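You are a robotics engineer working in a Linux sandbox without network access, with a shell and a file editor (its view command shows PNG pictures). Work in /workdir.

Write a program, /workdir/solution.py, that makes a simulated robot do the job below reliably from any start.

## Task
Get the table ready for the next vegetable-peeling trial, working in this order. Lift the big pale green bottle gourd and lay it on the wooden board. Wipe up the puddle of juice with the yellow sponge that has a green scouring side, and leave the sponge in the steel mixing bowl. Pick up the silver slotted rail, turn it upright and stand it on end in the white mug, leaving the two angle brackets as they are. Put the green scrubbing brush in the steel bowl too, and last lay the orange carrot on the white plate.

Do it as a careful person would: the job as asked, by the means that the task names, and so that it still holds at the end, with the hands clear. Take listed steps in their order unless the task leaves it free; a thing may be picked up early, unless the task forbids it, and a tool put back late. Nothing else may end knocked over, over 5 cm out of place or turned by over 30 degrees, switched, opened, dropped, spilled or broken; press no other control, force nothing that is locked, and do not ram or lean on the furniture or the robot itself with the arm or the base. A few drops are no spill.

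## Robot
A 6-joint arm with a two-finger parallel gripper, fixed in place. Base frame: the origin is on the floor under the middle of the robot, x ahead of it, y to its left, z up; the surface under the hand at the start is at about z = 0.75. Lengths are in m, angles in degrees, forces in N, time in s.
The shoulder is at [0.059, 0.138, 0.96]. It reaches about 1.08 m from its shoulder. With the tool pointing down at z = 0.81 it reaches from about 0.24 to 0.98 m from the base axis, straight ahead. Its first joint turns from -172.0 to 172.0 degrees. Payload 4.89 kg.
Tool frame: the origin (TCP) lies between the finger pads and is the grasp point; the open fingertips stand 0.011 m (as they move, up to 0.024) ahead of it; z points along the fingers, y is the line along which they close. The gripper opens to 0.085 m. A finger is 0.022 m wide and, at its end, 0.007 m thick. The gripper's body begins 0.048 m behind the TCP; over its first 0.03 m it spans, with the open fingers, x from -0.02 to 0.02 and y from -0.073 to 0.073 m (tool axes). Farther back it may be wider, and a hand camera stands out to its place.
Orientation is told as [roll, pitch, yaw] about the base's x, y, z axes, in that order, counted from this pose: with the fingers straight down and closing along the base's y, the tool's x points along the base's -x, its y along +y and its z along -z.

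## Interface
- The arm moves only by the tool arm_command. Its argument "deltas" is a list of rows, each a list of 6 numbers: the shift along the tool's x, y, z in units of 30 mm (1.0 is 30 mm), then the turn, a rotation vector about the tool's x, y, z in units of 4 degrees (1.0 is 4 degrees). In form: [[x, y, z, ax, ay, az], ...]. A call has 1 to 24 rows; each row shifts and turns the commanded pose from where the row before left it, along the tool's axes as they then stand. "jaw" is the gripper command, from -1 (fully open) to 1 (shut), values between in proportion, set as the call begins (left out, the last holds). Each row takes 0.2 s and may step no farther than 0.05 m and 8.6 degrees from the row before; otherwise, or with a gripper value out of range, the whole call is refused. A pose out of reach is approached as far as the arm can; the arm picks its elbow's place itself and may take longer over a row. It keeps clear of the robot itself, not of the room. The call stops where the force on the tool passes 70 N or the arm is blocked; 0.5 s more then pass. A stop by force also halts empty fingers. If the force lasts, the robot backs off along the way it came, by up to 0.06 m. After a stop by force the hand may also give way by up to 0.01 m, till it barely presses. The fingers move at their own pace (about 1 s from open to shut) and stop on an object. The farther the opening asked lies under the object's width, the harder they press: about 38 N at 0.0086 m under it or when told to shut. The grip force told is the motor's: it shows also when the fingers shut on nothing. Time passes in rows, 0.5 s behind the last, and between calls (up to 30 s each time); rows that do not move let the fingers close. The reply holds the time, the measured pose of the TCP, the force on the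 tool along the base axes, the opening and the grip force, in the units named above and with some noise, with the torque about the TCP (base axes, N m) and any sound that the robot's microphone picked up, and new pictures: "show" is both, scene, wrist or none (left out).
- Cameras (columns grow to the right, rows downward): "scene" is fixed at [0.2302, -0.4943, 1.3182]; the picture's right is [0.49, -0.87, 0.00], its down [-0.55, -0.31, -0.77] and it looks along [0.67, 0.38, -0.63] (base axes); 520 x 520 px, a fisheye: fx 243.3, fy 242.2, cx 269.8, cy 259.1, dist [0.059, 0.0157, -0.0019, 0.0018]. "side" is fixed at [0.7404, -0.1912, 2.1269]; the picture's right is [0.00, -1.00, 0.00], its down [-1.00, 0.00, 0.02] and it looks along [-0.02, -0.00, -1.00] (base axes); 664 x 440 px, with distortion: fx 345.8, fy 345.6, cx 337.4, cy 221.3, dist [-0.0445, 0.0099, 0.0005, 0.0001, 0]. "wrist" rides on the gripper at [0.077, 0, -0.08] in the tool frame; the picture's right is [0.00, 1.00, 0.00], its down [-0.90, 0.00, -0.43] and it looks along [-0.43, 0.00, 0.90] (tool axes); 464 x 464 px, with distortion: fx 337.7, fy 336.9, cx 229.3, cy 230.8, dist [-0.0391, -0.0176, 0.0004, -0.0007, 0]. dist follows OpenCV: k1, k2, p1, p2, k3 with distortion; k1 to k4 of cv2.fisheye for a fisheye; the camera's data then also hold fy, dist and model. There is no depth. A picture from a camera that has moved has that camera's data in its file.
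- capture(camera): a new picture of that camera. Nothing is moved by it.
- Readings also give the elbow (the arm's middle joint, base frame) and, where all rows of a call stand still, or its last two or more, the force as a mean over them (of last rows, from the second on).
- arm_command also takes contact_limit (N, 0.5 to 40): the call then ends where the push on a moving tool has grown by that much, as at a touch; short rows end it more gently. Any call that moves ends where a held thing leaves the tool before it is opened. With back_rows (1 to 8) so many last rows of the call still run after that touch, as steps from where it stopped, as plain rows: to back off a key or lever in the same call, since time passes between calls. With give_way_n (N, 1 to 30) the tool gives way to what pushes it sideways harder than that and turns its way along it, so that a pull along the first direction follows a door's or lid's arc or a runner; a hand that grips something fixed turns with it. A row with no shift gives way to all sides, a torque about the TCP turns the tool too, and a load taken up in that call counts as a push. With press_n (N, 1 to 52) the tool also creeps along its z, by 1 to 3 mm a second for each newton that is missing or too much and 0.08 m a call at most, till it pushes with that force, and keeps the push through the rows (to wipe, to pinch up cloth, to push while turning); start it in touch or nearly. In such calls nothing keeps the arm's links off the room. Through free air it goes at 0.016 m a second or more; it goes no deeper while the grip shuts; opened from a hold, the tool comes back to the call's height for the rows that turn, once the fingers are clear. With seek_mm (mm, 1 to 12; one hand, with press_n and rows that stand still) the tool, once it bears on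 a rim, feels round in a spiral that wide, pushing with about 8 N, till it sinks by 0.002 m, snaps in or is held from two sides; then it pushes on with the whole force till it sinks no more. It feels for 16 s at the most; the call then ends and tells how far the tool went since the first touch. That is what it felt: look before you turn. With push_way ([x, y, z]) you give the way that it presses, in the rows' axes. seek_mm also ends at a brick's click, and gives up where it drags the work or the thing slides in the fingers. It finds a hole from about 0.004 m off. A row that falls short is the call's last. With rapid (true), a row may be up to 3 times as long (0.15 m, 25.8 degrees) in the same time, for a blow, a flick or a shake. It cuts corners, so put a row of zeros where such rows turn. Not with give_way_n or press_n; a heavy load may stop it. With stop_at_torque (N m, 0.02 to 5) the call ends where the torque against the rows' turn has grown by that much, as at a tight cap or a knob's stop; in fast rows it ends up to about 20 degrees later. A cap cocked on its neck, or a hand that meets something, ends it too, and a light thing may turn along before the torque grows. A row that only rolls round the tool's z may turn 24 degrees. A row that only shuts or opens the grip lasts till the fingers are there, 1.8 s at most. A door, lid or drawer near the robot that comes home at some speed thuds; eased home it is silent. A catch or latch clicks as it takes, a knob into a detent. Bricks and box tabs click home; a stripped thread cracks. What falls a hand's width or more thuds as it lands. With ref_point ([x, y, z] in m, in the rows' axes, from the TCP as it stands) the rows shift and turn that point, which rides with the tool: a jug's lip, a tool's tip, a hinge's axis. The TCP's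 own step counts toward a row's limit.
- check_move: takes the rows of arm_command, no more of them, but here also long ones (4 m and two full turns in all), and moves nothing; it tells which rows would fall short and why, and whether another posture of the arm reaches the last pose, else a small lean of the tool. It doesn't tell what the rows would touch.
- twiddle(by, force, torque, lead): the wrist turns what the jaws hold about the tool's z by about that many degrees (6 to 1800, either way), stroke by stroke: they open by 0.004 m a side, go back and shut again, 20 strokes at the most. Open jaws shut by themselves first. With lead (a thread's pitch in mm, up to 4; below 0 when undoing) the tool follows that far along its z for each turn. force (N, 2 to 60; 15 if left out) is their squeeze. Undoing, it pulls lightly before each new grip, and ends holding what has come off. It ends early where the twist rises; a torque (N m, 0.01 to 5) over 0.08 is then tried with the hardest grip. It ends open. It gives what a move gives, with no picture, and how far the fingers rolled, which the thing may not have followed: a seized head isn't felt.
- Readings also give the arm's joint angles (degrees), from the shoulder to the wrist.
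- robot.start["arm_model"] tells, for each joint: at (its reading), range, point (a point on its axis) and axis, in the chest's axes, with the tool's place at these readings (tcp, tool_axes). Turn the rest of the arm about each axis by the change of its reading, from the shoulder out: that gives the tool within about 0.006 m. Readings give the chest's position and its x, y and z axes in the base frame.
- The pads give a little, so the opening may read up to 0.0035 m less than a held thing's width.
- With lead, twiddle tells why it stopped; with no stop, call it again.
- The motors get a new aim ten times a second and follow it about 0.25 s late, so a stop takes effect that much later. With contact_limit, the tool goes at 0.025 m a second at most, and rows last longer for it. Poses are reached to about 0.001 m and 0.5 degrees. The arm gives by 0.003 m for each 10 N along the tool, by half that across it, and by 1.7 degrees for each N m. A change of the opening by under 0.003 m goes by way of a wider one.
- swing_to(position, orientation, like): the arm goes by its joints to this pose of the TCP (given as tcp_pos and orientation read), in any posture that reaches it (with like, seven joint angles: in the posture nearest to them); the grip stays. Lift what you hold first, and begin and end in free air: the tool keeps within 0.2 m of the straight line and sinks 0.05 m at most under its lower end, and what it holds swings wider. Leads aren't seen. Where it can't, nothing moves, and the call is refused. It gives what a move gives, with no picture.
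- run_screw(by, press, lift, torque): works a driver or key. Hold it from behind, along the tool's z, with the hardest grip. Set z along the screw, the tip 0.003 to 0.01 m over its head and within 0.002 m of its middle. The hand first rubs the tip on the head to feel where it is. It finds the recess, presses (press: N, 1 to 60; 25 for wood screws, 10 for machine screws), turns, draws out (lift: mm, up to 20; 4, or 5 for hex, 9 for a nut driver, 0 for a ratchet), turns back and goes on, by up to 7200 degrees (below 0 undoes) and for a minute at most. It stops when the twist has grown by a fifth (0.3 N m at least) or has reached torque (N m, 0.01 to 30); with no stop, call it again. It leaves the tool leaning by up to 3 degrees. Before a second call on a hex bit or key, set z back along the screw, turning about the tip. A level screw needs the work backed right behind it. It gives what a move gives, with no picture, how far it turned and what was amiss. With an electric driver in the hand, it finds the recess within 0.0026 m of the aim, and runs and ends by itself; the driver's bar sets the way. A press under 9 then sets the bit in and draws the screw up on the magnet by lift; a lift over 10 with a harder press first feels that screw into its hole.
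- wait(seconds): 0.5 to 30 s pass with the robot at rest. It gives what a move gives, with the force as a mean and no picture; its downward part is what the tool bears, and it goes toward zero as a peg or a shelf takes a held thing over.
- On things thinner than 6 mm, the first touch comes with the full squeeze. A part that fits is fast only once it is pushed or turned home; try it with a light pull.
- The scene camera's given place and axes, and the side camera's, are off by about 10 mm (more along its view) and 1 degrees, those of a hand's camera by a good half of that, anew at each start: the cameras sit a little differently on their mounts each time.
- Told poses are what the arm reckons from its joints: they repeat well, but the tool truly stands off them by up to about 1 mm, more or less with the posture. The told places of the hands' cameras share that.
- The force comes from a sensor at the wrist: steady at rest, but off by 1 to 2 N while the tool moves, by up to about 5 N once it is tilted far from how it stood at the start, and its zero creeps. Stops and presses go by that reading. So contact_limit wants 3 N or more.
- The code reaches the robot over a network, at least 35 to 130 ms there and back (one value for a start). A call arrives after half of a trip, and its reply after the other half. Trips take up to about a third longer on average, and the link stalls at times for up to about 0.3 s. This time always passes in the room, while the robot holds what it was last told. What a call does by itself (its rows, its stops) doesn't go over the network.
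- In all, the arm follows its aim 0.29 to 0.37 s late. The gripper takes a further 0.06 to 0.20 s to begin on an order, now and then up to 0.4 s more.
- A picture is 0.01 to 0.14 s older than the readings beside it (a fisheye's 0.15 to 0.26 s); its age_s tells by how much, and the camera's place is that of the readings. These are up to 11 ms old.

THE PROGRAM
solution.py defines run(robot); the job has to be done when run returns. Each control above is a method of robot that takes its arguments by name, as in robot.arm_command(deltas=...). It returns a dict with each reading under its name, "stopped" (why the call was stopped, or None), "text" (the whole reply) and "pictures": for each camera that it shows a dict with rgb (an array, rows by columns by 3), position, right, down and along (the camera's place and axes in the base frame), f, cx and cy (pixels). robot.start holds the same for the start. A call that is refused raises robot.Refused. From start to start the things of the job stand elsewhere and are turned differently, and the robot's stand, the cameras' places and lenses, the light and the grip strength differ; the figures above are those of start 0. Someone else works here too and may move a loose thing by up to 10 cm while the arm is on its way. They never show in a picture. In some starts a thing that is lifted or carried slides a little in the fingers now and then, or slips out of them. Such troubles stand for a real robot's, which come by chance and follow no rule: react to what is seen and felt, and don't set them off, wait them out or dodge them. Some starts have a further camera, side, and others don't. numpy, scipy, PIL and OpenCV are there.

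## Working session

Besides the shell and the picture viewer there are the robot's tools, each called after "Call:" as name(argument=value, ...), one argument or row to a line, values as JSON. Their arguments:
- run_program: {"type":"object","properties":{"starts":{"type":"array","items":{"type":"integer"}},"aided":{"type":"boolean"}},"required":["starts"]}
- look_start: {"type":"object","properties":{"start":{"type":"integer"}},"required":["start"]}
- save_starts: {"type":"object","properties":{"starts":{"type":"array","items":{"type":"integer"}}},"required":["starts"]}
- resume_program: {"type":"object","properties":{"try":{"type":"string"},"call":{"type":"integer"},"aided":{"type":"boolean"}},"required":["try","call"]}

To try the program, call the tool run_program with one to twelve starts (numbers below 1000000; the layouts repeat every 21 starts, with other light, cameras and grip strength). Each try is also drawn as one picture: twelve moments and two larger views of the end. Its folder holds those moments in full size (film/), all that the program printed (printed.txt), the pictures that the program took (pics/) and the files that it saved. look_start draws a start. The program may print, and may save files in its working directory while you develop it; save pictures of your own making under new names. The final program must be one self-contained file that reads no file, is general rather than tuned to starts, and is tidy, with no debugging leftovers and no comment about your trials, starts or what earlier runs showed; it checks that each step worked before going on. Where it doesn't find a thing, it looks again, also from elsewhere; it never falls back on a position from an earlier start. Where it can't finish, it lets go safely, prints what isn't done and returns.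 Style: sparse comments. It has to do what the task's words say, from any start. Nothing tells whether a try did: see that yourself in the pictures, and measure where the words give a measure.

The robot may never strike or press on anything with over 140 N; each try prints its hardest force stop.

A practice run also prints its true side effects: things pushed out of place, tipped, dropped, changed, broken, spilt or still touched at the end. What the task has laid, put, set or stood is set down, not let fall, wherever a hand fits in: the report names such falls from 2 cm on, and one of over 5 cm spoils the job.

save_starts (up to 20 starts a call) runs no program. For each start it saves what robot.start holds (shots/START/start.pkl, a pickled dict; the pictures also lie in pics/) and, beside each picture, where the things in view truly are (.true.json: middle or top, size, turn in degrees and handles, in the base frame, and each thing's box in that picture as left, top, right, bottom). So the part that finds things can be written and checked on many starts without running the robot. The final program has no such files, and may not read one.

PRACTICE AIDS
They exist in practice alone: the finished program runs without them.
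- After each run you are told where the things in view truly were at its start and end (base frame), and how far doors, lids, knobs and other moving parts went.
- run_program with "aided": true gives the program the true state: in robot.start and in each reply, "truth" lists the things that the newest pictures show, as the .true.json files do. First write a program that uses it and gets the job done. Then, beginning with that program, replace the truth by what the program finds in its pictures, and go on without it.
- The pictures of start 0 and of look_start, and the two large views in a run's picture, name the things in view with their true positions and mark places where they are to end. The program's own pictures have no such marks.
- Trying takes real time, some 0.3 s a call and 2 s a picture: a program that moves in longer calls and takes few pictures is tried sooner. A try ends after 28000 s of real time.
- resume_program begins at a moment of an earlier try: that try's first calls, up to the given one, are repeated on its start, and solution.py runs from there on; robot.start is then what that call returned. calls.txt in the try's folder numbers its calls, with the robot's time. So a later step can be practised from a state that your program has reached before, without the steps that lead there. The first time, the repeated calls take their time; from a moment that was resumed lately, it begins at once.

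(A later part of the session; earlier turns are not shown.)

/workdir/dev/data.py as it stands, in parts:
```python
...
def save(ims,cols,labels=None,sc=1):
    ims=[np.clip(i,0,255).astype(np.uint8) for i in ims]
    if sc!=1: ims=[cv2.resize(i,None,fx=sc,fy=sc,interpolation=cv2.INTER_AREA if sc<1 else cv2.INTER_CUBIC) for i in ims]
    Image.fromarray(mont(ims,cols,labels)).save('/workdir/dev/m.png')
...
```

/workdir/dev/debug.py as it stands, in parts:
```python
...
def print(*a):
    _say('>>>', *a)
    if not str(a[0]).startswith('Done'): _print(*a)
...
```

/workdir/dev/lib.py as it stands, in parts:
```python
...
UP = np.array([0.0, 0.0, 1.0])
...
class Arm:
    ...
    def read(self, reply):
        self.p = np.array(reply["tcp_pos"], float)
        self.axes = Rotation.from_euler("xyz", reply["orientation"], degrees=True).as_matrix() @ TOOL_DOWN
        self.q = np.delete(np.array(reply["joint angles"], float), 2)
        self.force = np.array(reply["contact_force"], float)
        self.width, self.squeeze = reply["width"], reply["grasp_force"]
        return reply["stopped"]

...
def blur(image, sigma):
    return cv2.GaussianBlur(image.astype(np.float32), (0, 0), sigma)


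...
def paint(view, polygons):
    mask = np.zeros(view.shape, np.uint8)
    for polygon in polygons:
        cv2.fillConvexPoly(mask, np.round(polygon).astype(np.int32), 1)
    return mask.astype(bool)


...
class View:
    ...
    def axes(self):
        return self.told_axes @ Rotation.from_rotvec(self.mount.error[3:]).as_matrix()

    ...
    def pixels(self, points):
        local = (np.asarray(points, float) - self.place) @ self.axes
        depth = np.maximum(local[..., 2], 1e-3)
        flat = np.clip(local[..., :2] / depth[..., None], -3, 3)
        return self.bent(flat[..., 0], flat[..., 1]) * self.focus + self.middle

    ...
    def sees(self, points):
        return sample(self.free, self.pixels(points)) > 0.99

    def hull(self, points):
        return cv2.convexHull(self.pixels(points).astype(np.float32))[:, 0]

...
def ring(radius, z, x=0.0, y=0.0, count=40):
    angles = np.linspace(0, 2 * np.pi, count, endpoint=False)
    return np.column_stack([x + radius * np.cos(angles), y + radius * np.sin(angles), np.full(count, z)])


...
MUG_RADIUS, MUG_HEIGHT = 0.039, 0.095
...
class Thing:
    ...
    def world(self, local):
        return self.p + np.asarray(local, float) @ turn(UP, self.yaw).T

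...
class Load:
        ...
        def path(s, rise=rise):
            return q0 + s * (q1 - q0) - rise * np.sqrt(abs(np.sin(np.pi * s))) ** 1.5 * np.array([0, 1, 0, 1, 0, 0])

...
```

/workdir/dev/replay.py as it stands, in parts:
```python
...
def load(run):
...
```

```bash
cd /workdir; ls runs | grep 015; cat dev/debug.py; cat dev/around.sh dev/lg.sh; ls runs/015_start24 runs/015_start24/pics | head -80
```

```text
015_start21
015_start22
015_start23
015_start24
015_start25
015_start26
015_start27
015_start28
015_start29
015_start30
015_start31
015_start35


# ---- dev only
import time as _time, pickle as _pickle
_T = {}
_print = print
def _say(*a):
    with open('log.txt', 'a') as f: _print(*a, file=f)
def print(*a):
    _say('>>>', *a)
    if not str(a[0]).startswith('Done'): _print(*a)
_N = [0]
_cpu = _time.process_time
def _fmt(v, n=3): return '[' + ' '.join(f'{x:.{n}f}' for x in v) + ']'
def _truth(r):
    seen = {}
    for t in r.get('truth') or []:
        n = t['name']; seen[n] = seen.get(n, 0) + 1
        if n == 'angle bracket': continue
        c = np.array(t.get('centre', t.get('top')))
        if n not in _T or np.linalg.norm(_T[n][0] - c) > 0.004 or abs(wrap(_T[n][1] - t.get('yaw', 0))) > 4:
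            _say(f"      TRUTH {n} {_fmt(c)} yaw {t.get('yaw')} tilt {t.get('tilt')}")
            _T[n] = (c, t.get('yaw', 0))
_read = Arm.read
def _read2(self, r):
    s = _read(self, r)
    import sys
    f = sys._getframe(1); names = []
    while f and f.f_code.co_name not in ('run', 'attempt'):
        if f.f_code.co_name not in ('send', 'follow', '<lambda>') and not f.f_code.co_name.startswith('_'): names.append(f.f_code.co_name)
        f = f.f_back
    _say(f"{_N[0]:3d} t{r['time_s']:.1f} {'/'.join(names[::-1][:4])} p{_fmt(r['tcp_pos'], 4)} o{_fmt(r['orientation'], 0)} F{_fmt(r['contact_force'], 1)} M{_fmt(r['moment'], 2)} w{r['width']} g{r['grasp_force']} {(s or '')[:90]} {r.get('sound') or ''}")
    _N[0] += 1
    _truth(r)
    return s
Arm.read = _read2
_snap = Job.snap
_LOG = []
def _snap2(self):
    cap = self.robot.capture
    class R:
        def capture(_, camera):
            r = cap(camera=camera); _say(f"{_N[0]:3d} snap"); _truth(r); return r
    robot, self.robot = self.robot, R()
    try: v = _snap(self)
    finally: self.robot = robot
    _LOG.append(dict(n=_N[0], p=self.arm.p, axes=self.arm.axes, width=self.arm.width, error=self.mount.error, colour=self.mount.table_colour,
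                     load=self.load and dict(self.load.__dict__), things={k: (t.name, t.p.copy(), t.yaw) for k, t in self.scene.things.items()}, stowed=dict(self.scene.stowed)))
    _pickle.dump(_LOG, open('log.pkl', 'wb'))
    _N[0] += 1
    return v
Job.snap = _snap2
_note = Scene.note
def _note2(self, view, name, sought=False):
    old = self.things.get(name)
    ok = _note(self, view, name, sought)
    t = self.things.get(name)
    if t is not old and (sought or old is None or flat_distance(old.p, t.p) > 0.006):
        _say(f"      {'sought' if sought else 'note'} {t.name} {_fmt(t.p, 4)} yaw {t.yaw:.1f} score {t.score:.2f} seen {t.seen:.2f} br {t.bright:.2f}" + (f" shift {flat_distance(old.p, t.p) * 1000:.1f}" if old else ''))
    elif sought: _say(f"      MISSED {name}")
    return ok
Scene.note = _note2
_left = Job.juice_left
def _left2(self):
    w = _left(self); _say(f"      juice left {len(w)} of {len(self.puddle)}"); return w
Job.juice_left = _left2
_unm = Scene.unmoved
def _unm2(self, view, name):
    old = self.things[name]
    t = refine(view, SHAPES[old.name].colour(view), old)
    ok = _unm(self, view, name)
    _say(f"      unmoved {name} {ok} " + (f"score {t.score:.2f} seen {t.seen:.2f} shift {flat_distance(old.p, t.p) * 1000:.1f} dyaw {t.yaw - old.yaw:.1f}" if t else 'nofit'))
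    return ok
Scene.unmoved = _unm2
# around.sh RUN pattern before after [nth]
n=$(grep -n "$2" /workdir/runs/$1/log.txt | sed -n "${5:-1}p" | cut -d: -f1); sed -n "$((n-$3)),$((n+$4))p" /workdir/runs/$1/log.txt | sed -e 's/stopped in row/row/; s/the force on the tool changed by as much as was.*/TOUCH/; s/ M\[[^]]*\]//; s/stand_rail.\|stow_brush.\|lay_carrot.\|lay_gourd.\|stow_sponge.//; s/deliver\///' | cut -c1-140
# usage: lg.sh RUN from to   (call numbers)
awk -v a=$2 -v b=$3 '/^ *[0-9]+ /{n=$1} n>=a && n<=b' /workdir/runs/$1/log.txt | sed -e 's/stopped in row/row/; s/the force on the tool changed by as much as was/TOUCH/; s/ M\[[^]]*\]//; s/lay_//; s/deliver\///' | cut -c1-${4:-150}
runs/015_start24:
calls.txt
film
film.png
log.pkl
log.txt
pics
printed.txt
solution.py

runs/015_start24/pics:
000_scene.json
000_scene.png
000_side.json
000_side.png
000_wrist.json
000_wrist.png
002_wrist.json
002_wrist.png
005_wrist.json
005_wrist.png
007_wrist.json
007_wrist.png
010_wrist.json
010_wrist.png
012_wrist.json
012_wrist.png
015_wrist.json
015_wrist.png
017_wrist.json
017_wrist.png
020_wrist.json
020_wrist.png
022_wrist.json
022_wrist.png
025_wrist.json
025_wrist.png
028_wrist.json
028_wrist.png
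030_wrist.json
030_wrist.png
051_wrist.json
051_wrist.png
053_wrist.json
053_wrist.png
056_wrist.json
056_wrist.png
058_wrist.json
058_wrist.png
079_wrist.json
079_wrist.png
081_wrist.json
081_wrist.png
089_wrist.json
089_wrist.png
091_wrist.json
091_wrist.png
095_wrist.json
095_wrist.png
104_wrist.json
104_wrist.png
111_wrist.json
111_wrist.png
113_wrist.json
113_wrist.png
116_wrist.json
116_wrist.png
119_wrist.json
119_wrist.png
128_wrist.json
128_wrist.png
130_wrist.json
130_wrist.png
134_wrist.json
134_wrist.png
142_wrist.json
142_wrist.png
149_wrist.json
149_wrist.png
151_wrist.json
```

```bash
cd /workdir; for d in runs/015_start*; do echo "== $d"; grep -i -E "juice|trouble" $d/log.txt | cut -c1-160; done; python3 dev/inhand.py runs/015_start* 2>&1 | tail -40
```

```text
== runs/015_start21
 61 t110.8 wipe/juice_left/look_at/travel p[0.5816 -0.0153 0.9657] o[12 0 -84] F[0.9 0.1 -0.2] M[0.01 0.13 0.01] w0.0472 g6.3  
      juice left 0 of 1035
== runs/015_start22
 61 t112.1 wipe/juice_left/look_at/travel p[0.6217 -0.0611 0.9705] o[-0 0 -90] F[0.4 0.0 -0.7] M[-0.02 0.03 -0.02] w0.046 g6.4  
      juice left 0 of 1017
== runs/015_start23
 70 t132.2 wipe/juice_left/look_at/travel p[0.6767 0.1169 0.9696] o[0 0 -30] F[0.3 0.5 -1.1] M[-0.07 0.05 0.00] w0.0465 g5.8  
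      juice left 0 of 994
== runs/015_start24
 61 t110.0 wipe/juice_left/look_at/travel p[0.6686 -0.0407 0.9747] o[9 -9 -45] F[-0.1 0.3 -0.5] M[-0.01 -0.04 -0.01] w0.0462 g6.1  
      juice left 0 of 1034
>>> Trouble: the fingers did not close on the brush.
== runs/015_start25
 63 t109.7 wipe/juice_left/look_at/travel p[0.6162 0.1128 0.9708] o[0 0 95] F[0.6 -0.2 0.5] M[0.03 0.08 -0.01] w0.0467 g6.0  
      juice left 0 of 992
== runs/015_start26
 60 t117.8 wipe/juice_left/look_at/travel p[0.6362 0.0922 0.9705] o[0 0 -75] F[-0.3 -0.7 -0.6] M[0.09 -0.04 -0.02] w0.0468 g6.4  
      juice left 0 of 1060
== runs/015_start27
 61 t114.8 wipe/juice_left/look_at/travel p[0.6355 0.0910 0.9712] o[-0 0 -75] F[0.6 0.0 -0.6] M[-0.02 0.09 0.00] w0.0444 g6.5  
      juice left 0 of 1017
== runs/015_start28
 67 t121.6 wipe/juice_left/look_at/travel p[0.6590 0.2477 0.9663] o[-12 -0 107] F[0.2 0.9 -0.5] M[-0.12 0.04 -0.04] w0.0471 g6.1  
      juice left 0 of 1010
== runs/015_start29
 62 t114.3 wipe/juice_left/look_at/travel p[0.6174 -0.0422 0.9748] o[8 -8 -46] F[-0.8 0.4 0.3] M[-0.08 -0.09 -0.03] w0.0475 g5.9  
      juice left 0 of 1033
== runs/015_start30
 64 t119.6 wipe/juice_left/look_at/travel p[0.7032 0.2045 0.9704] o[-0 0 59] F[0.6 0.0 -0.5] M[0.01 0.09 -0.02] w0.0481 g5.5  
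      juice left 0 of 1095
== runs/015_start31
 62 t112.9 wipe/juice_left/look_at/travel p[0.6279 -0.0104 0.9705] o[-0 -0 -85] F[-0.5 0.4 -0.5] M[-0.06 -0.09 0.00] w0.0467 g6.6  
      juice left 0 of 1029
== runs/015_start35
 65 t120.3 wipe/juice_left/look_at/travel p[0.7338 0.0330 0.9658] o[12 0 -82] F[-0.4 -0.9 0.3] M[0.14 -0.06 0.04] w0.0467 g6.0  
      juice left 0 of 1023
Traceback (most recent call last):
  File "/workdir/dev/inhand.py", line 15, in <module>
    for e in parse(run):
             ~~~~~^^^^^
  File "/workdir/dev/inhand.py", line 6, in parse
    for l in open(f'/workdir/runs/{run}/log.txt'):
             ~~~~^^^^^^^^^^^^^^^^^^^^^^^^^^^^^^^^
FileNotFoundError: [Errno 2] No such file or directory: '/workdir/runs/runs/015_start21/log.txt'
```

```bash
cd /workdir; sh dev/around.sh 015_start24 "did not close" 22 26; python3 dev/inhand.py $(cd runs; ls -d 015_start*) 2>&1 | tail -40
```

```text
      TRUTH aubergine [0.510 -0.975 0.794] yaw 3.0 tilt 0
 85 t158.3 put/release p[0.6866 -0.6049 0.8970] o[-0 70 84] F[2.6 -0.9 -0.7] w0.0462 g0.0  
 86 t160.5 put/move p[0.6947 -0.5207 0.9279] o[1 70 85] F[2.4 -1.3 -0.9] w0.0462 g0.0  
 87 t162.0 put/jaw p[0.6948 -0.5207 0.9279] o[1 70 85] F[2.5 -1.0 -1.0] w0.0853 g0.1  
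 88 snap
      MISSED mug
 89 t164.9 confirm_in/look_at/travel p[0.6010 -0.6410 1.0345] o[-17 17 87] F[0.0 -0.5 0.3] w0.0853 g0.0  
 90 snap
      sought mug [0.6871 -0.6301 0.7500] yaw 0.0 score 0.88 seen 0.84 br -0.13 shift 2.3
>>> Done: rail upright in the mug.
 91 t168.9 pick/close_in p[0.3776 -0.1424 0.9296] o[-0 24 46] F[1.0 -0.4 0.0] w0.0853 g0.1  
 92 snap
      sought brush [0.3365 -0.1847 0.7500] yaw 225.5 score 1.00 seen 1.00 br -0.21 shift 0.2
 93 t170.7 pick/close_in p[0.3776 -0.1425 0.9295] o[0 24 46] F[1.0 -0.4 0.4] w0.0605 g0.1  
 94 t172.4 pick/close_in p[0.3590 -0.1621 0.8661] o[-0 24 45] F[1.0 0.0 0.1] w0.0605 g0.2  
 95 snap
      unmoved brush True score 0.89 seen 1.00 shift 0.7 dyaw 0.1
 96 t175.6 pick/feel p[0.3409 -0.1799 0.8105] o[-0 24 45] F[0.9 -0.2 0.2] w0.0605 g0.1  
      TRUTH vegetable brush [0.371 -0.238 0.782] yaw -135.0 tilt 0
 97 t177.3 pick/jaw p[0.3411 -0.1798 0.8107] o[-0 24 45] F[0.8 0.1 0.1] w0.0 g22.2  
 98 t179.1 pick/jaw p[0.3411 -0.1798 0.8107] o[-0 24 45] F[0.9 -0.1 0.0] w0.0605 g0.2  
 99 t181.2 pick/move p[0.3782 -0.1417 0.9306] o[-0 24 45] F[0.6 -0.3 -0.6] w0.0605 g0.2  
>>> Trouble: the fingers did not close on the brush.
100 t182.1 rise/move p[0.3786 -0.1416 0.9495] o[-0 24 45] F[0.4 -0.2 -0.6] w0.0605 g0.0  
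101 t183.4 rise/jaw p[0.3785 -0.1416 0.9496] o[-0 24 45] F[0.7 -0.5 -1.0] w0.0853 g0.1  
102 t184.4 pick/close_in p[0.3786 -0.1417 0.9291] o[1 24 46] F[0.7 -0.7 0.0] w0.0853 g0.1  
103 snap
      sought brush [0.3711 -0.2383 0.7500] yaw 225.0 score 0.82 seen 1.00 br -0.30 shift 63.8
104 t186.2 pick/close_in p[0.4130 -0.1969 0.9295] o[-0 24 45] F[0.5 0.4 -0.3] w0.0853 g0.2  
105 snap
      sought brush [0.3708 -0.2380 0.7500] yaw 225.2 score 1.00 seen 1.00 br -0.20 shift 0.4
106 t187.7 pick/close_in p[0.4130 -0.1967 0.9297] o[-0 24 45] F[0.8 0.4 0.1] w0.0605 g0.1  
107 t189.5 pick/close_in p[0.3932 -0.2152 0.8662] o[-0 24 45] F[1.3 -0.1 0.5] w0.0605 g0.1  
108 snap
      unmoved brush True score 0.88 seen 1.00 shift 0.6 dyaw -0.0
109 t192.7 pick/feel p[0.3756 -0.2334 0.8106] o[-0 24 45] F[1.0 0.0 -0.2] w0.0605 g0.1  
110 t194.6 pick/jaw p[0.3760 -0.2334 0.8124] o[0 24 46] F[0.8 0.8 4.3] w0.0255 g27.8  
111 t197.0 pick/move p[0.3757 -0.2329 0.8641] o[0 24 46] F[0.4 -0.4 -2.3] w0.0255 g27.9  
      TRUTH vegetable brush [0.370 -0.238 0.834] yaw -134.0 tilt 1
112 t199.6 pick/move p[0.5057 -0.2333 0.8665] o[-0 24 45] F[0.3 -0.2 -1.5] w0.0255 g27.5  
      TRUTH vegetable brush [0.500 -0.239 0.836] yaw -135.0 tilt 0
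113 t201.3 pick/move p[0.5058 -0.2333 0.9263] o[0 24 46] F[0.6 0.1 -2.1] w0.0255 g28.0  
      TRUTH vegetable brush [0.501 -0.239 0.896] yaw -134.0 tilt 0
114 t204.9 put/aim p[0.8409 -0.5244 1.0114] o[-8 38 116] F[0.5 0.1 -1.5] w0.0255 g28.1  
      TRUTH vegetable brush [0.850 -0.535 0.984] yaw -61.0 tilt 16
115 snap
      sought bowl [0.9098 -0.6099 0.7500] yaw 0.0 score 0.97 seen 0.75 br -0.34 shift 1.9
116 t207.4 put/move p[0.8917 -0.5890 0.9112] o[-8 38 116] F[0.7 -0.5 -0.8] w0.0255 g27.5  
      TRUTH vegetable brush [0.901 -0.600 0.884] yaw -61.0 tilt 16
    sponge 48@95:(-2,0,16)w47 52@103:(-1,-0,13)w47 60@118:(-1,0,16)w47 65@128:(-1,1,13)w47
    rail 77@148:(-54,1,40)w20
    brush 96@187:(-18,-0,24)w26
    carrot 115@227:(23,0,18)w27 119@241:(18,-1,17)w26
015_start27 grip 40.3
    gourd 28@53:(45,0,19)w79 31@61:(46,1,23)w79 32@64:(49,2,8)w79 33@65:(49,1,4)w79
    sponge 49@91:(-0,0,15)w44 54@104:(-0,0,13)w44 55@105:(1,0,16)w44 58@110:(2,0,12)w44 59@111:(1,1,15)w44 66@125:(1,1,12)w44
    rail 78@144:(-53,0,40)w20 81@152:(-52,0,44)w20
    brush 97@184:(0,0,30)w26 98@187:(-2,0,37)w26
    carrot 116@221:(-26,1,11)w28 119@230:(-21,1,12)w27
015_start28 grip 30.4
    gourd 29@52:(48,1,13)w79 31@58:(46,2,24)w79 33@62:(48,2,22)w79 34@65:(50,1,0)w79
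    sponge 55@98:(-0,-0,16)w47 59@108:(-1,0,13)w48 67@122:(-1,-0,16)w47 84@150:(-1,0,12)w48
    rail 96@170:(-56,-0,40)w20
    brush 114@208:(-7,0,30)w26
    carrot 133@244:(-23,1,23)w27 136@252:(-19,2,23)w26
015_start29 grip 27.3
    gourd 27@52:(47,1,14)w80 31@63:(47,1,5)w80 32@64:(47,1,1)w79
    sponge 50@92:(-1,-0,16)w48 55@103:(-2,-0,13)w48 56@104:(-1,-0,15)w48 59@110:(-0,0,12)w48 60@111:(-0,0,15)w48 68@129:(1,0,10)w48 104@199:(-16,-2,77)w26
    rail 80@147:(-62,0,30)w20
    brush 99@185:(-1,0,31)w26
    carrot 117@223:(26,-1,11)w28
015_start30 grip 20.4
    gourd 29@54:(48,0,15)w79 31@60:(47,1,22)w79 34@66:(50,1,7)w79
    sponge 52@96:(-0,-0,15)w48 57@108:(-1,-1,11)w48 58@109:(0,-0,15)w48 61@115:(1,-0,12)w48 62@116:(-0,-0,15)w48 69@131:(-0,0,12)w48
    rail 82@153:(-54,-0,40)w20 87@165:(-56,-1,43)w20 88@171:(-59,-1,43)w20
    brush 109@200:(-14,1,28)w26
    carrot 128@238:(-28,1,10)w28 130@245:(-26,2,12)w27
015_start31 grip 42.4
    gourd 27@51:(49,2,17)w78 31@61:(50,1,5)w78 33@64:(50,2,-1)w78
    sponge 50@92:(0,0,15)w47 55@102:(-1,-0,11)w47 56@103:(-0,0,14)w47 67@124:(1,1,12)w47
    rail 79@143:(-55,0,40)w20
    brush 97@180:(-12,0,28)w26
    carrot 116@219:(-28,1,-10)w29
015_start35 grip 39.6
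    gourd 28@53:(46,1,11)w79 33@66:(49,1,0)w79 34@68:(48,1,-4)w79
    sponge 53@97:(0,-1,16)w47 58@109:(-1,-0,12)w47 59@111:(-0,-1,16)w47 62@116:(1,0,12)w47 63@117:(1,-0,16)w47
    rail 83@156:(-56,0,41)w20
    brush 103@198:(-19,-0,25)w26
    carrot 124@241:(-29,1,1)w29
```

```bash
cd /workdir; for d in runs/01[0135]_start*; do awk -v d=$d '/(sought|note) .* shift/ {s=$NF; if (s>15) print d, $0}' $d/log.txt; done | grep -v -E "sought (gourd|carrot)" | cut -c1-150 | head -40; cat dev/build.sh; cat dev/drops.py
```

```text
runs/010_start1       sought brush [0.5777 -0.2301 0.7500] yaw 280.3 score 0.76 seen 0.89 br -0.17 shift 85.1
runs/010_start6       sought brush [0.3475 -0.0565 0.7500] yaw 230.4 score 0.85 seen 1.00 br -0.20 shift 87.0
runs/011_start10       note carrot [0.9288 0.4572 0.7500] yaw 164.0 score 1.00 seen 1.00 br -0.29 shift 15.1
runs/011_start12       note carrot [0.7426 0.5959 0.7500] yaw 88.3 score 0.95 seen 1.00 br -0.20 shift 70.0
runs/015_start24       sought brush [0.3711 -0.2383 0.7500] yaw 225.0 score 0.82 seen 1.00 br -0.30 shift 63.8
runs/015_start28       sought bowl [0.8544 -0.3125 0.7500] yaw 0.0 score 0.99 seen 0.49 br -0.36 shift 456.8
runs/015_start30       sought brush [0.5034 0.0910 0.7500] yaw 238.5 score 0.96 seen 1.00 br -0.25 shift 59.9
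cd /workdir; cat src/[a-z]_*.py > dev/lib.py
if [ "$1" = debug ]; then cat dev/lib.py dev/debug.py > solution.py; fi
if [ "$1" = final ]; then cp dev/lib.py solution.py; fi
_pending = {"gourd", "sponge", "rail", "brush", "carrot"}
_travel = Job.travel
def _travel2(self, pose, floor=0.11):
    if self.load and self.load.name in _pending:
        _pending.discard(self.load.name)
        rng = np.random.default_rng(int(abs(self.arm.p[0]) * 1e5))
        f = rng.choice([0.0, 0.15, 0.4])
        _say(f"      FORCED DROP {self.load.name} at {f}")
        path = plan_route(self.scene, self.arm.q, joints_for(*pose), self.balls(), floor)
        if f: self.arm.follow(lambda s: arm_frames(path(s * f))[:2])
        self.arm.jaw(OPEN); self.arm.jaw(GRIPS[self.load.name].shut)
        self.check()
    return _travel(self, pose, floor)
Job.travel = _travel2
```

```bash
cd /workdir; grep -n -E "bowl|MISSED" runs/015_start28/log.txt | grep -v -E "^[0-9]+: *[0-9]+ t" | cut -c1-150; sh dev/around.sh 015_start28 "shift 456.8" 34 4; grep -n carrot runs/011_start12/log.txt | grep -v -E "^[0-9]+: *[0-9]+ t" | cut -c1-150
```

```text
5:      TRUTH steel mixing bowl [0.854 -0.313 0.800] yaw -171.0 tilt 0
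34:      note bowl [0.7894 -0.7646 0.7500] yaw 0.0 score 0.81 seen 0.75 br -0.01
133:      MISSED bowl
138:      MISSED bowl
142:      MISSED bowl
146:      MISSED bowl
150:      sought bowl [0.8544 -0.3125 0.7500] yaw 0.0 score 0.99 seen 0.49 br -0.36 shift 456.8
154:      sought bowl [0.8533 -0.3138 0.7500] yaw 0.0 score 0.95 seen 0.71 br -0.54 shift 1.7
163:      sought bowl [0.8534 -0.3135 0.7500] yaw 0.0 score 0.96 seen 0.88 br -0.54 shift 0.3
164:>>> Done: sponge in the bowl.
212:      sought bowl [0.8534 -0.3120 0.7500] yaw 0.0 score 1.00 seen 0.82 br -0.53 shift 1.5
221:      sought bowl [0.8536 -0.3120 0.7500] yaw 0.0 score 1.00 seen 1.00 br -0.54 shift 0.1
222:>>> Done: brush in the bowl.
      TRUTH sponge [0.662 0.250 0.951] yaw None tilt None
 68 snap
      juice left 0 of 1010
>>> Done: puddle wiped up.
 69 t125.8 put/aim p[0.8611 -0.2099 0.9792] o[-16 -16 31] F[0.5 1.8 0.1] w0.0471 g5.7  
      TRUTH sponge [0.868 -0.211 0.965] yaw None tilt None
 70 t129.3 put/aim p[0.7151 -0.6922 0.9668] o[-4 -32 -39] F[0.9 2.5 0.0] w0.0471 g5.7  
      TRUTH sponge [0.722 -0.699 0.954] yaw None tilt None
      TRUTH aubergine [0.560 -0.775 0.794] yaw 3.0 tilt 0
      TRUTH courgette [0.550 -0.695 0.776] yaw -2.0 tilt 0
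      TRUTH produce tray [0.560 -0.735 0.759] yaw 1.0 tilt 0
      TRUTH gauge plunger [0.950 -0.930 1.057] yaw None tilt None
      TRUTH sizing gauge [0.950 -0.930 0.868] yaw -90.0 tilt 0
      TRUTH kitchen scale [0.500 -0.990 0.759] yaw -88.0 tilt 0
 71 t130.2 put/aim p[0.7199 -0.6914 0.9678] o[-4 -32 -38] F[0.6 2.1 0.4] w0.0471 g5.7  
      TRUTH sponge [0.726 -0.698 0.955] yaw None tilt None
 72 snap
      MISSED bowl
 73 t133.8 put/aim p[0.7248 -0.6194 1.0864] o[-24 -0 44] F[0.8 1.4 0.3] w0.0471 g6.4  
      TRUTH sponge [0.730 -0.623 1.072] yaw None tilt None
 74 snap
      TRUTH gauge power key [0.912 -0.908 0.938] yaw None tilt None
      MISSED bowl
 75 t135.7 put/aim p[0.7418 -0.4999 1.1110] o[-12 0 50] F[0.7 1.0 0.0] w0.0471 g6.1  
      TRUTH sponge [0.745 -0.501 1.096] yaw None tilt None
 76 snap
      MISSED bowl
 77 t137.9 put/aim p[0.5384 -0.4876 1.1202] o[-0 -0 40] F[0.5 0.4 -0.1] w0.0471 g6.1  
      TRUTH sponge [0.539 -0.487 1.105] yaw None tilt None
 78 snap
      MISSED bowl
 79 t141.3 put/aim p[0.8707 -0.2370 1.1096] o[-12 0 70] F[0.6 0.9 0.1] w0.0471 g5.8  
      TRUTH sponge [0.874 -0.237 1.095] yaw None tilt None
 80 snap
      sought bowl [0.8544 -0.3125 0.7500] yaw 0.0 score 0.99 seen 0.49 br -0.36 shift 456.8
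 81 t143.9 put/aim p[0.8547 -0.3137 0.9707] o[0 -0 60] F[0.3 0.7 0.0] w0.0471 g5.9  
      TRUTH sponge [0.855 -0.312 0.955] yaw None tilt None
 82 snap
      sought bowl [0.8533 -0.3138 0.7500] yaw 0.0 score 0.95 seen 0.71 br -0.54 shift 1.7
9:      TRUTH carrot [0.745 0.525 0.766] yaw 92.0 tilt 0
29:      note carrot [0.7435 0.5256 0.7500] yaw 271.9 score 1.00 seen 1.00 br -0.29
144:      note carrot [0.7426 0.5959 0.7500] yaw 88.3 score 0.95 seen 1.00 br -0.20 shift 70.0
190:      sought carrot [0.7442 0.5259 0.7500] yaw 271.6 score 1.00 seen 0.93 br -0.36 shift 71.2
193:      sought carrot [0.7441 0.5260 0.7500] yaw 271.6 score 1.00 seen 1.00 br -0.33 shift 0.1
197:      unmoved carrot True score 0.99 seen 1.00 shift 0.4 dyaw -0.0
201:      TRUTH carrot [0.745 0.524 0.815] yaw 92.0 tilt 0
203:      TRUTH carrot [0.744 0.525 0.875] yaw 92.0 tilt 0
205:      TRUTH carrot [0.807 0.030 0.949] yaw 69.0 tilt 0
207:      TRUTH carrot [0.472 -0.341 0.965] yaw 40.0 tilt 0
209:      TRUTH carrot [0.475 -0.342 0.960] yaw 40.0 tilt 0
213:      TRUTH carrot [0.475 -0.342 0.831] yaw 40.0 tilt 0
215:      TRUTH carrot [0.474 -0.342 0.785] yaw 40.0 tilt 1
221:      sought carrot [0.4800 -0.3374 0.7590] yaw 219.7 score 1.00 seen 1.00 br -0.24 shift 6.4
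223:>>> Done: carrot on the plate.
```

```bash
cd /workdir; cat dev/replay.py dev/mr.py; sh dev/around.sh 015_start30 "shift 59.9" 14 4
```

```text
import pickle,glob,sys,os
from data import *
def load(run):
    d=f'/workdir/runs/{run}'; log=pickle.load(open(d+'/log.pkl','rb'))
    fs=sorted(glob.glob(d+'/pics/*_wrist.png'))[1:]
    m=Mount(); m.error=log[-1]['error']; m.known=True; m.table_colour=log[-1]['colour']
    out={}
    for f,l in zip(fs,log):
        out[l['n']]=(f,l)
    def get(n):
        f,l=out[n]
        v=View(loadpic(f),m,l['p'],l['axes'],l['width']); sc=Scene(); sc.table_edge=np.array([[0,-1],[1.3,-1],[1.3,1],[0,1]],np.float32)
        for k,(name,p,yaw) in l['things'].items(): sc.things[k]=Thing(name,p,yaw)
        sc.stowed=l['stowed']; sc.lost=set(NAMES)-set(sc.things); v.load=None
        if l['load']:
            ld=Load.__new__(Load); ld.__dict__.update({k:x for k,x in l['load'].items() if k not in ('balls','carried')}); v=v.without(ld.hidden(v),8); v.load=ld
        return v,sc
    return list(out),get
if __name__=='__main__':
    ns,get=load(sys.argv[1]); cols=int(sys.argv[2]); sc_=float(sys.argv[3]); ims=[]; lab=[]
    for n in ([int(a) for a in sys.argv[4:]] or ns):
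        v,sc=get(n)
        ims.append(draw(v,[t for t in sc.things.values() if (t.p-v.place)@v.axes[:,2]>0.05 and np.abs(v.pixels(t.p)-232).max()<400])); lab.append(str(n))
    save(ims,cols,lab,sc_)
# mr.py cols scale RUN:n ...
from replay import *
cols=int(sys.argv[1]); s=float(sys.argv[2]); ims=[]; lab=[]; cache={}
for a in sys.argv[3:]:
    run,n=a.split(':')
    if run not in cache: cache[run]=load(run)
    v,sc=cache[run][1](int(n))
    ims.append(draw(v,[t for t in sc.things.values() if (t.p-v.place)@v.axes[:,2]>0.05 and np.abs(v.pixels(t.p)-232).max()<400])); lab.append(a[4:].replace('start','s'))
save(ims,cols,lab,s)
      sought mug [0.7139 -0.4598 0.7500] yaw 0.0 score 0.70 seen 0.84 br -0.09 shift 1.3
>>> Done: rail upright in the mug.
 93 t179.9 pick/close_in p[0.5213 0.0224 0.9404] o[0 12 -125] F[0.5 0.7 -0.1] w0.0853 g0.1  
 94 t180.8 pick/close_in p[0.5195 0.0221 0.9383] o[0 12 -124] F[0.2 0.4 0.4] w0.0853 g0.1  
 95 snap
      sought brush [0.5313 0.0380 0.7500] yaw 235.3 score 1.00 seen 1.00 br -0.19 shift 0.7
 96 t182.5 pick/close_in p[0.5195 0.0221 0.9383] o[0 12 -124] F[0.8 0.7 0.2] w0.0603 g0.2  
 97 t184.2 pick/close_in p[0.5278 0.0334 0.8697] o[-0 12 -125] F[0.4 0.7 0.2] w0.0603 g0.0  
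      TRUTH vegetable brush [0.504 0.091 0.782] yaw -121.0 tilt 0
 98 snap
      unmoved brush False score 0.02 seen 1.00 shift 19.8 dyaw 9.0
 99 t186.2 pick/close_in p[0.5198 0.0218 0.9375] o[0 12 -124] F[0.3 0.6 0.0] w0.0603 g0.0  
100 t187.6 pick/close_in p[0.5199 0.0219 0.9374] o[0 12 -124] F[0.6 0.5 -0.2] w0.0853 g0.1  
101 snap
      sought brush [0.5034 0.0910 0.7500] yaw 238.5 score 0.96 seen 1.00 br -0.25 shift 59.9
102 t189.4 pick/close_in p[0.4928 0.0733 0.9387] o[0 12 -122] F[0.6 0.6 -0.3] w0.0853 g0.1  
103 snap
      sought brush [0.5041 0.0911 0.7500] yaw 238.6 score 1.00 seen 1.00 br -0.20 shift 0.7
104 t191.0 pick/close_in p[0.4930 0.0731 0.9386] o[0 12 -121] F[0.6 0.3 0.1] w0.0603 g0.1  
```

```bash
cd /workdir; sed -n 1,42p runs/015_start28/log.txt | cut -c1-130 | grep -v "^ *[0-9]* t"; sed -n 140,146p runs/011_start12/log.txt | cut -c1-130; cd dev; python3 replay.py 015_start28 5 0.7 $(grep snap ../runs/015_start28/log.txt | head -10 | awk '{print $1}')
```

```text
      TRUTH bottle gourd [0.918 0.201 0.794] yaw -29.0 tilt 4
      TRUTH board [0.550 0.350 0.772] yaw -90.0 tilt None
      TRUTH sponge [0.627 0.031 0.766] yaw None tilt None
      TRUTH steel mixing bowl [0.854 -0.313 0.800] yaw -171.0 tilt 0
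      TRUTH slotted rail [0.819 -0.078 0.760] yaw -90.0 tilt 0
      TRUTH mug [0.610 -0.454 0.797] yaw -130.0 tilt 0
      TRUTH vegetable brush [0.387 0.075 0.782] yaw -94.0 tilt 0
      TRUTH carrot [0.962 0.377 0.766] yaw 167.0 tilt 0
      TRUTH dinner plate [0.489 -0.173 0.762] yaw -69.0 tilt 0
  2 snap
  4 snap
  6 snap
      TRUTH wooden board [0.550 0.350 0.761] yaw -90.0 tilt 0
  8 snap
 10 snap
 12 snap
 14 snap
 16 snap
 18 snap
 20 snap
      note plate [0.4900 -0.1716 0.7500] yaw 0.0 score 0.94 seen 1.00 br 0.47
      note mug [0.6233 -0.4397 0.7500] yaw 0.0 score 0.90 seen 0.73 br -0.01
      note bowl [0.7894 -0.7646 0.7500] yaw 0.0 score 0.81 seen 0.75 br -0.01
      note sponge [0.6274 0.0316 0.7500] yaw 167.6 score 1.00 seen 1.00 br -0.39
      note rail in brackets [0.8203 -0.0777 0.7500] yaw 0.2 score 0.85 seen 0.80 br 0.18
      note brush [0.3867 0.0778 0.7500] yaw 266.4 score 0.81 seen 0.85 br -0.24
      note gourd [0.9210 0.2036 0.7500] yaw 330.8 score 0.99 seen 1.00 br 0.28
      note carrot [0.9714 0.3735 0.7500] yaw 346.8 score 0.92 seen 0.68 br -0.40
      note board [0.5503 0.3503 0.7500] yaw 89.9 score 1.00 seen 0.67 br 0.11
      note carrot [0.9601 0.3767 0.7500] yaw 346.7 score 0.95 seen 1.00 br -0.41 shift 11.8
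>>> Done: finding the things.
      TRUTH courgette [0.450 -0.795 0.776] yaw -2.0 tilt 0
      TRUTH produce tray [0.460 -0.835 0.759] yaw 1.0 tilt 0
      TRUTH aubergine [0.460 -0.875 0.794] yaw 3.0 tilt 0
 80 snap
      note carrot [0.7426 0.5959 0.7500] yaw 88.3 score 0.95 seen 1.00 br -0.20 shift 70.0
      sought mug [0.6512 -0.3481 0.7500] yaw 0.0 score 0.86 seen 0.46 br -0.05 shift 3.1
 81 t140.9 stand_rail/deliver/put/move p[0.6395 -0.3614 1.0138] o[-0 70 -131] F[-1.8 1.3 0.4] M[-0.22 0.00 -0.26] w0.0199 g26.0  
```

View /workdir/dev/m.png

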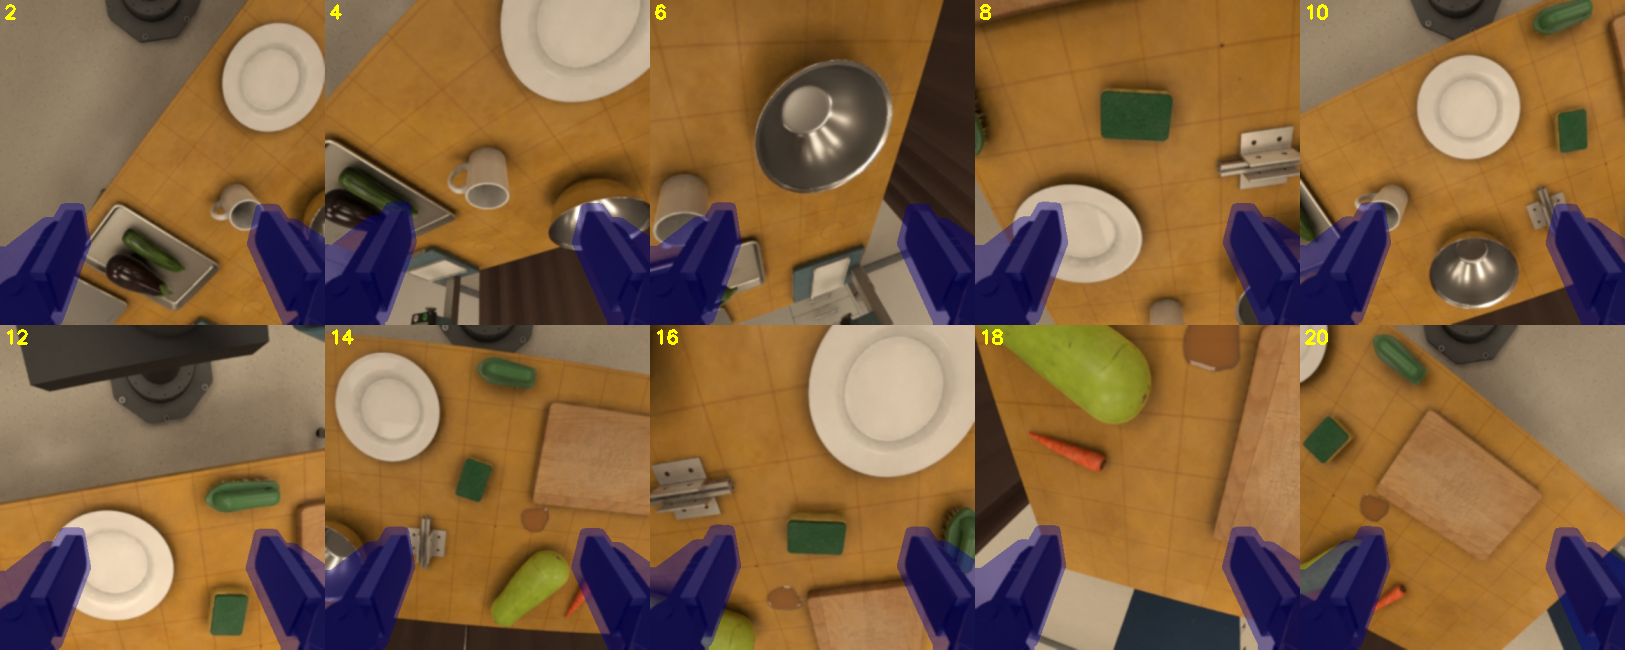

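```bash
cd /workdir/dev; cat > t19.py <<'EOF'
from replay import *
import re
ims=[];lab=[]
for d in sorted(glob.glob('/workdir/runs/015_start*')):
    run=os.path.basename(d); L=open(d+'/log.txt').read().split('\n')
    k=[i for i,l in enumerate(L) if 'Done: rail upright' in l][0]
    snaps=[int(l.split()[0]) for l in L[:k] if l.endswith('snap')]
    ns,get=load(run)
    v,sc=get(snaps[-1]); mug=sc.things['mug']
    c=v.pixels(mug.p+[0,0,0.1]).astype(int)
    im=np.pad(np.clip(v.rgb,0,255).astype(np.uint8),((150,150),(150,150),(0,0)))[c[1]+30:c[1]+270,c[0]+30:c[0]+270]
    ims.append(np.ascontiguousarray(im)); lab.append(run[9:]+':'+str(snaps[-1]))
save(ims,6,lab,1.1)
EOF
python3 t19.py
```

```text
(no output)
```

View /workdir/dev/m.png

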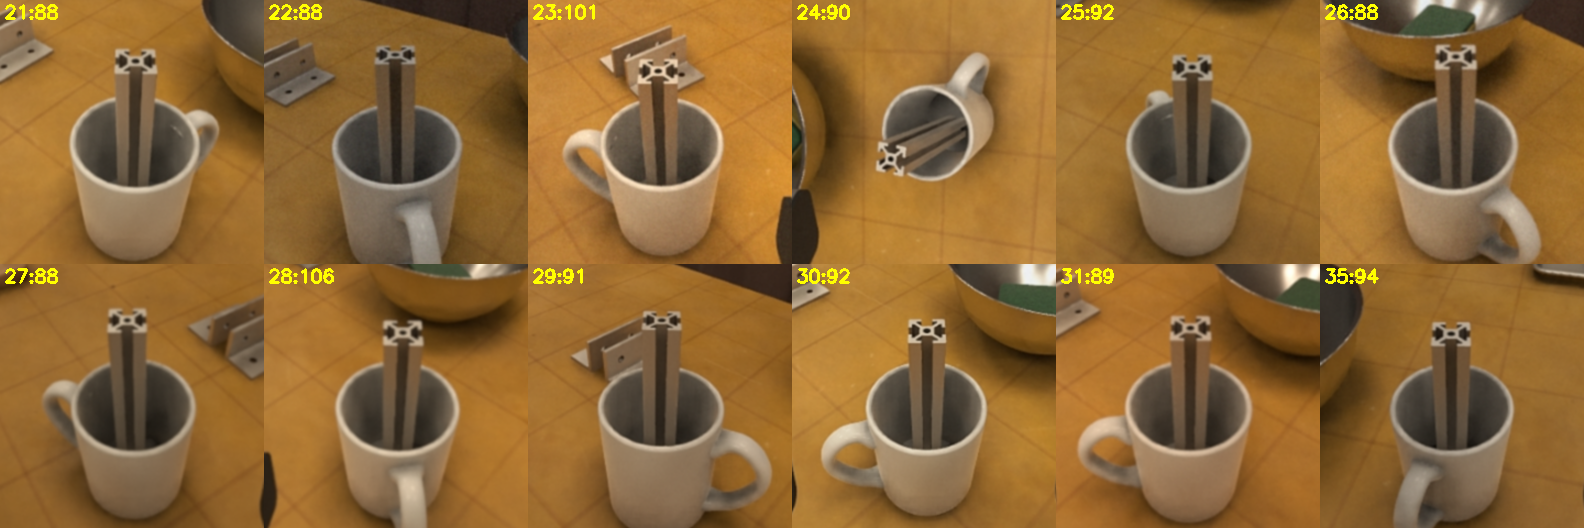

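```bash
cd /workdir/dev; cat > t20.py <<'EOF'
from replay import *
import re
def stat(v,mug):
    mouth=paint(v,[v.hull(mug.world(ring(MUG_RADIUS-0.011,MUG_HEIGHT)))])
    if mouth.sum()<50 or (mouth&v.free).sum()<0.9*mouth.sum(): return None
    mm=v.focus[0]/np.linalg.norm(mug.p+MUG_HEIGHT*UP-v.place)/1000
    d=blur(v.bright,1)-blur(v.bright,3*mm)
    return mm,float(np.abs(d[mouth&v.free]).mean()),float((np.abs(d[mouth&v.free])>0.08).mean())
for d in sorted(glob.glob('/workdir/runs/01[135]_start*')):
    run=os.path.basename(d); L=open(d+'/log.txt').read().split('\n')
    ks=[i for i,l in enumerate(L) if 'Done: rail upright' in l]
    if not ks: continue
    snaps=[int(l.split()[0]) for l in L[:ks[0]] if l.endswith('snap')]
    ns,get=load(run)
    mug=get(snaps[-1])[1].things['mug']
    out=[]
    for n in ns:
        v,sc=get(n)
        if (mug.p-v.place)@v.axes[:,2]<0.05 or np.linalg.norm(mug.p-v.place)>0.55 or not v.sees(mug.p+0.095*UP): continue
        s=stat(v,mug)
        if s: out.append(f"{'FULL' if 'rail' in sc.stowed else 'e'}{'*' if n==snaps[-1] else ''} {s[1]:.3f}/{s[2]:.2f}")
    print(run,' | '.join(out))
EOF
python3 t20.py
```

```text
011_start10 e 0.006/0.00 | FULL* 0.086/0.51 | FULL 0.067/0.35 | FULL 0.069/0.33 | FULL 0.046/0.19 | FULL 0.067/0.33 | FULL 0.068/0.32 | FULL 0.068/0.32
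011_start12 e 0.011/0.02 | e 0.006/0.00 | FULL* 0.086/0.50 | FULL 0.065/0.31
011_start13 e 0.007/0.00 | e 0.007/0.00 | FULL* 0.095/0.53 | FULL 0.073/0.38 | FULL 0.059/0.34 | FULL 0.073/0.34 | FULL 0.077/0.33 | FULL 0.073/0.38 | FULL 0.073/0.32 | FULL 0.075/0.40 | FULL 0.075/0.32 | FULL 0.074/0.40 | FULL 0.076/0.33 | FULL 0.073/0.39
011_start15 e 0.007/0.00 | FULL* 0.090/0.54 | FULL 0.076/0.43
011_start16 e 0.007/0.00 | FULL* 0.096/0.53
011_start17 e 0.009/0.01 | e 0.009/0.00 | FULL* 0.091/0.54
011_start18 e 0.007/0.00 | FULL* 0.106/0.53
011_start4 e 0.007/0.00 | FULL* 0.093/0.52
011_start5 e 0.013/0.02 | e 0.013/0.03 | e 0.007/0.00 | FULL* 0.090/0.53 | FULL 0.068/0.36 | FULL 0.080/0.42 | FULL 0.083/0.43 | FULL 0.068/0.35 | FULL 0.082/0.43 | FULL 0.069/0.36 | FULL 0.081/0.42
011_start7 e 0.008/0.00 | FULL* 0.094/0.52 | FULL 0.063/0.32
011_start9 e 0.006/0.00 | FULL* 0.084/0.51 | FULL 0.063/0.32 | FULL 0.052/0.28 | FULL 0.064/0.35 | FULL 0.045/0.21 | FULL 0.078/0.36 | FULL 0.060/0.31 | FULL 0.048/0.22 | FULL 0.076/0.34 | FULL 0.058/0.29 | FULL 0.046/0.21 | FULL 0.076/0.35 | FULL 0.060/0.31 | FULL 0.044/0.18
015_start21 e 0.012/0.00 | e 0.010/0.00 | FULL* 0.093/0.53 | FULL 0.116/0.54 | FULL 0.069/0.36
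015_start22 e 0.011/0.01 | e 0.009/0.00 | FULL* 0.088/0.47
015_start23 e 0.007/0.00 | e 0.009/0.00 | e 0.010/0.00 | FULL* 0.077/0.40 | FULL 0.053/0.26
015_start24 e 0.012/0.02 | FULL 0.076/0.41 | FULL* 0.079/0.39
015_start25 e 0.008/0.00 | e 0.010/0.00 | FULL* 0.078/0.43
015_start26 e 0.009/0.00 | e 0.010/0.00 | FULL* 0.089/0.51 | FULL 0.063/0.38
015_start27 e 0.019/0.04 | e 0.005/0.00 | e 0.007/0.00 | e 0.009/0.01 | e 0.027/0.01 | e 0.008/0.00 | FULL* 0.087/0.50
015_start28 e 0.009/0.00 | e 0.010/0.00 | e 0.008/0.00 | FULL* 0.081/0.45
015_start29 e 0.010/0.00 | e 0.008/0.00 | e 0.008/0.00 | FULL* 0.088/0.46
015_start30 e 0.009/0.01 | e 0.009/0.00 | FULL* 0.089/0.52
015_start31 e 0.011/0.00 | e 0.008/0.00 | FULL* 0.082/0.47
015_start35 e 0.007/0.00 | e 0.021/0.05 | e 0.012/0.02 | FULL* 0.077/0.41
```

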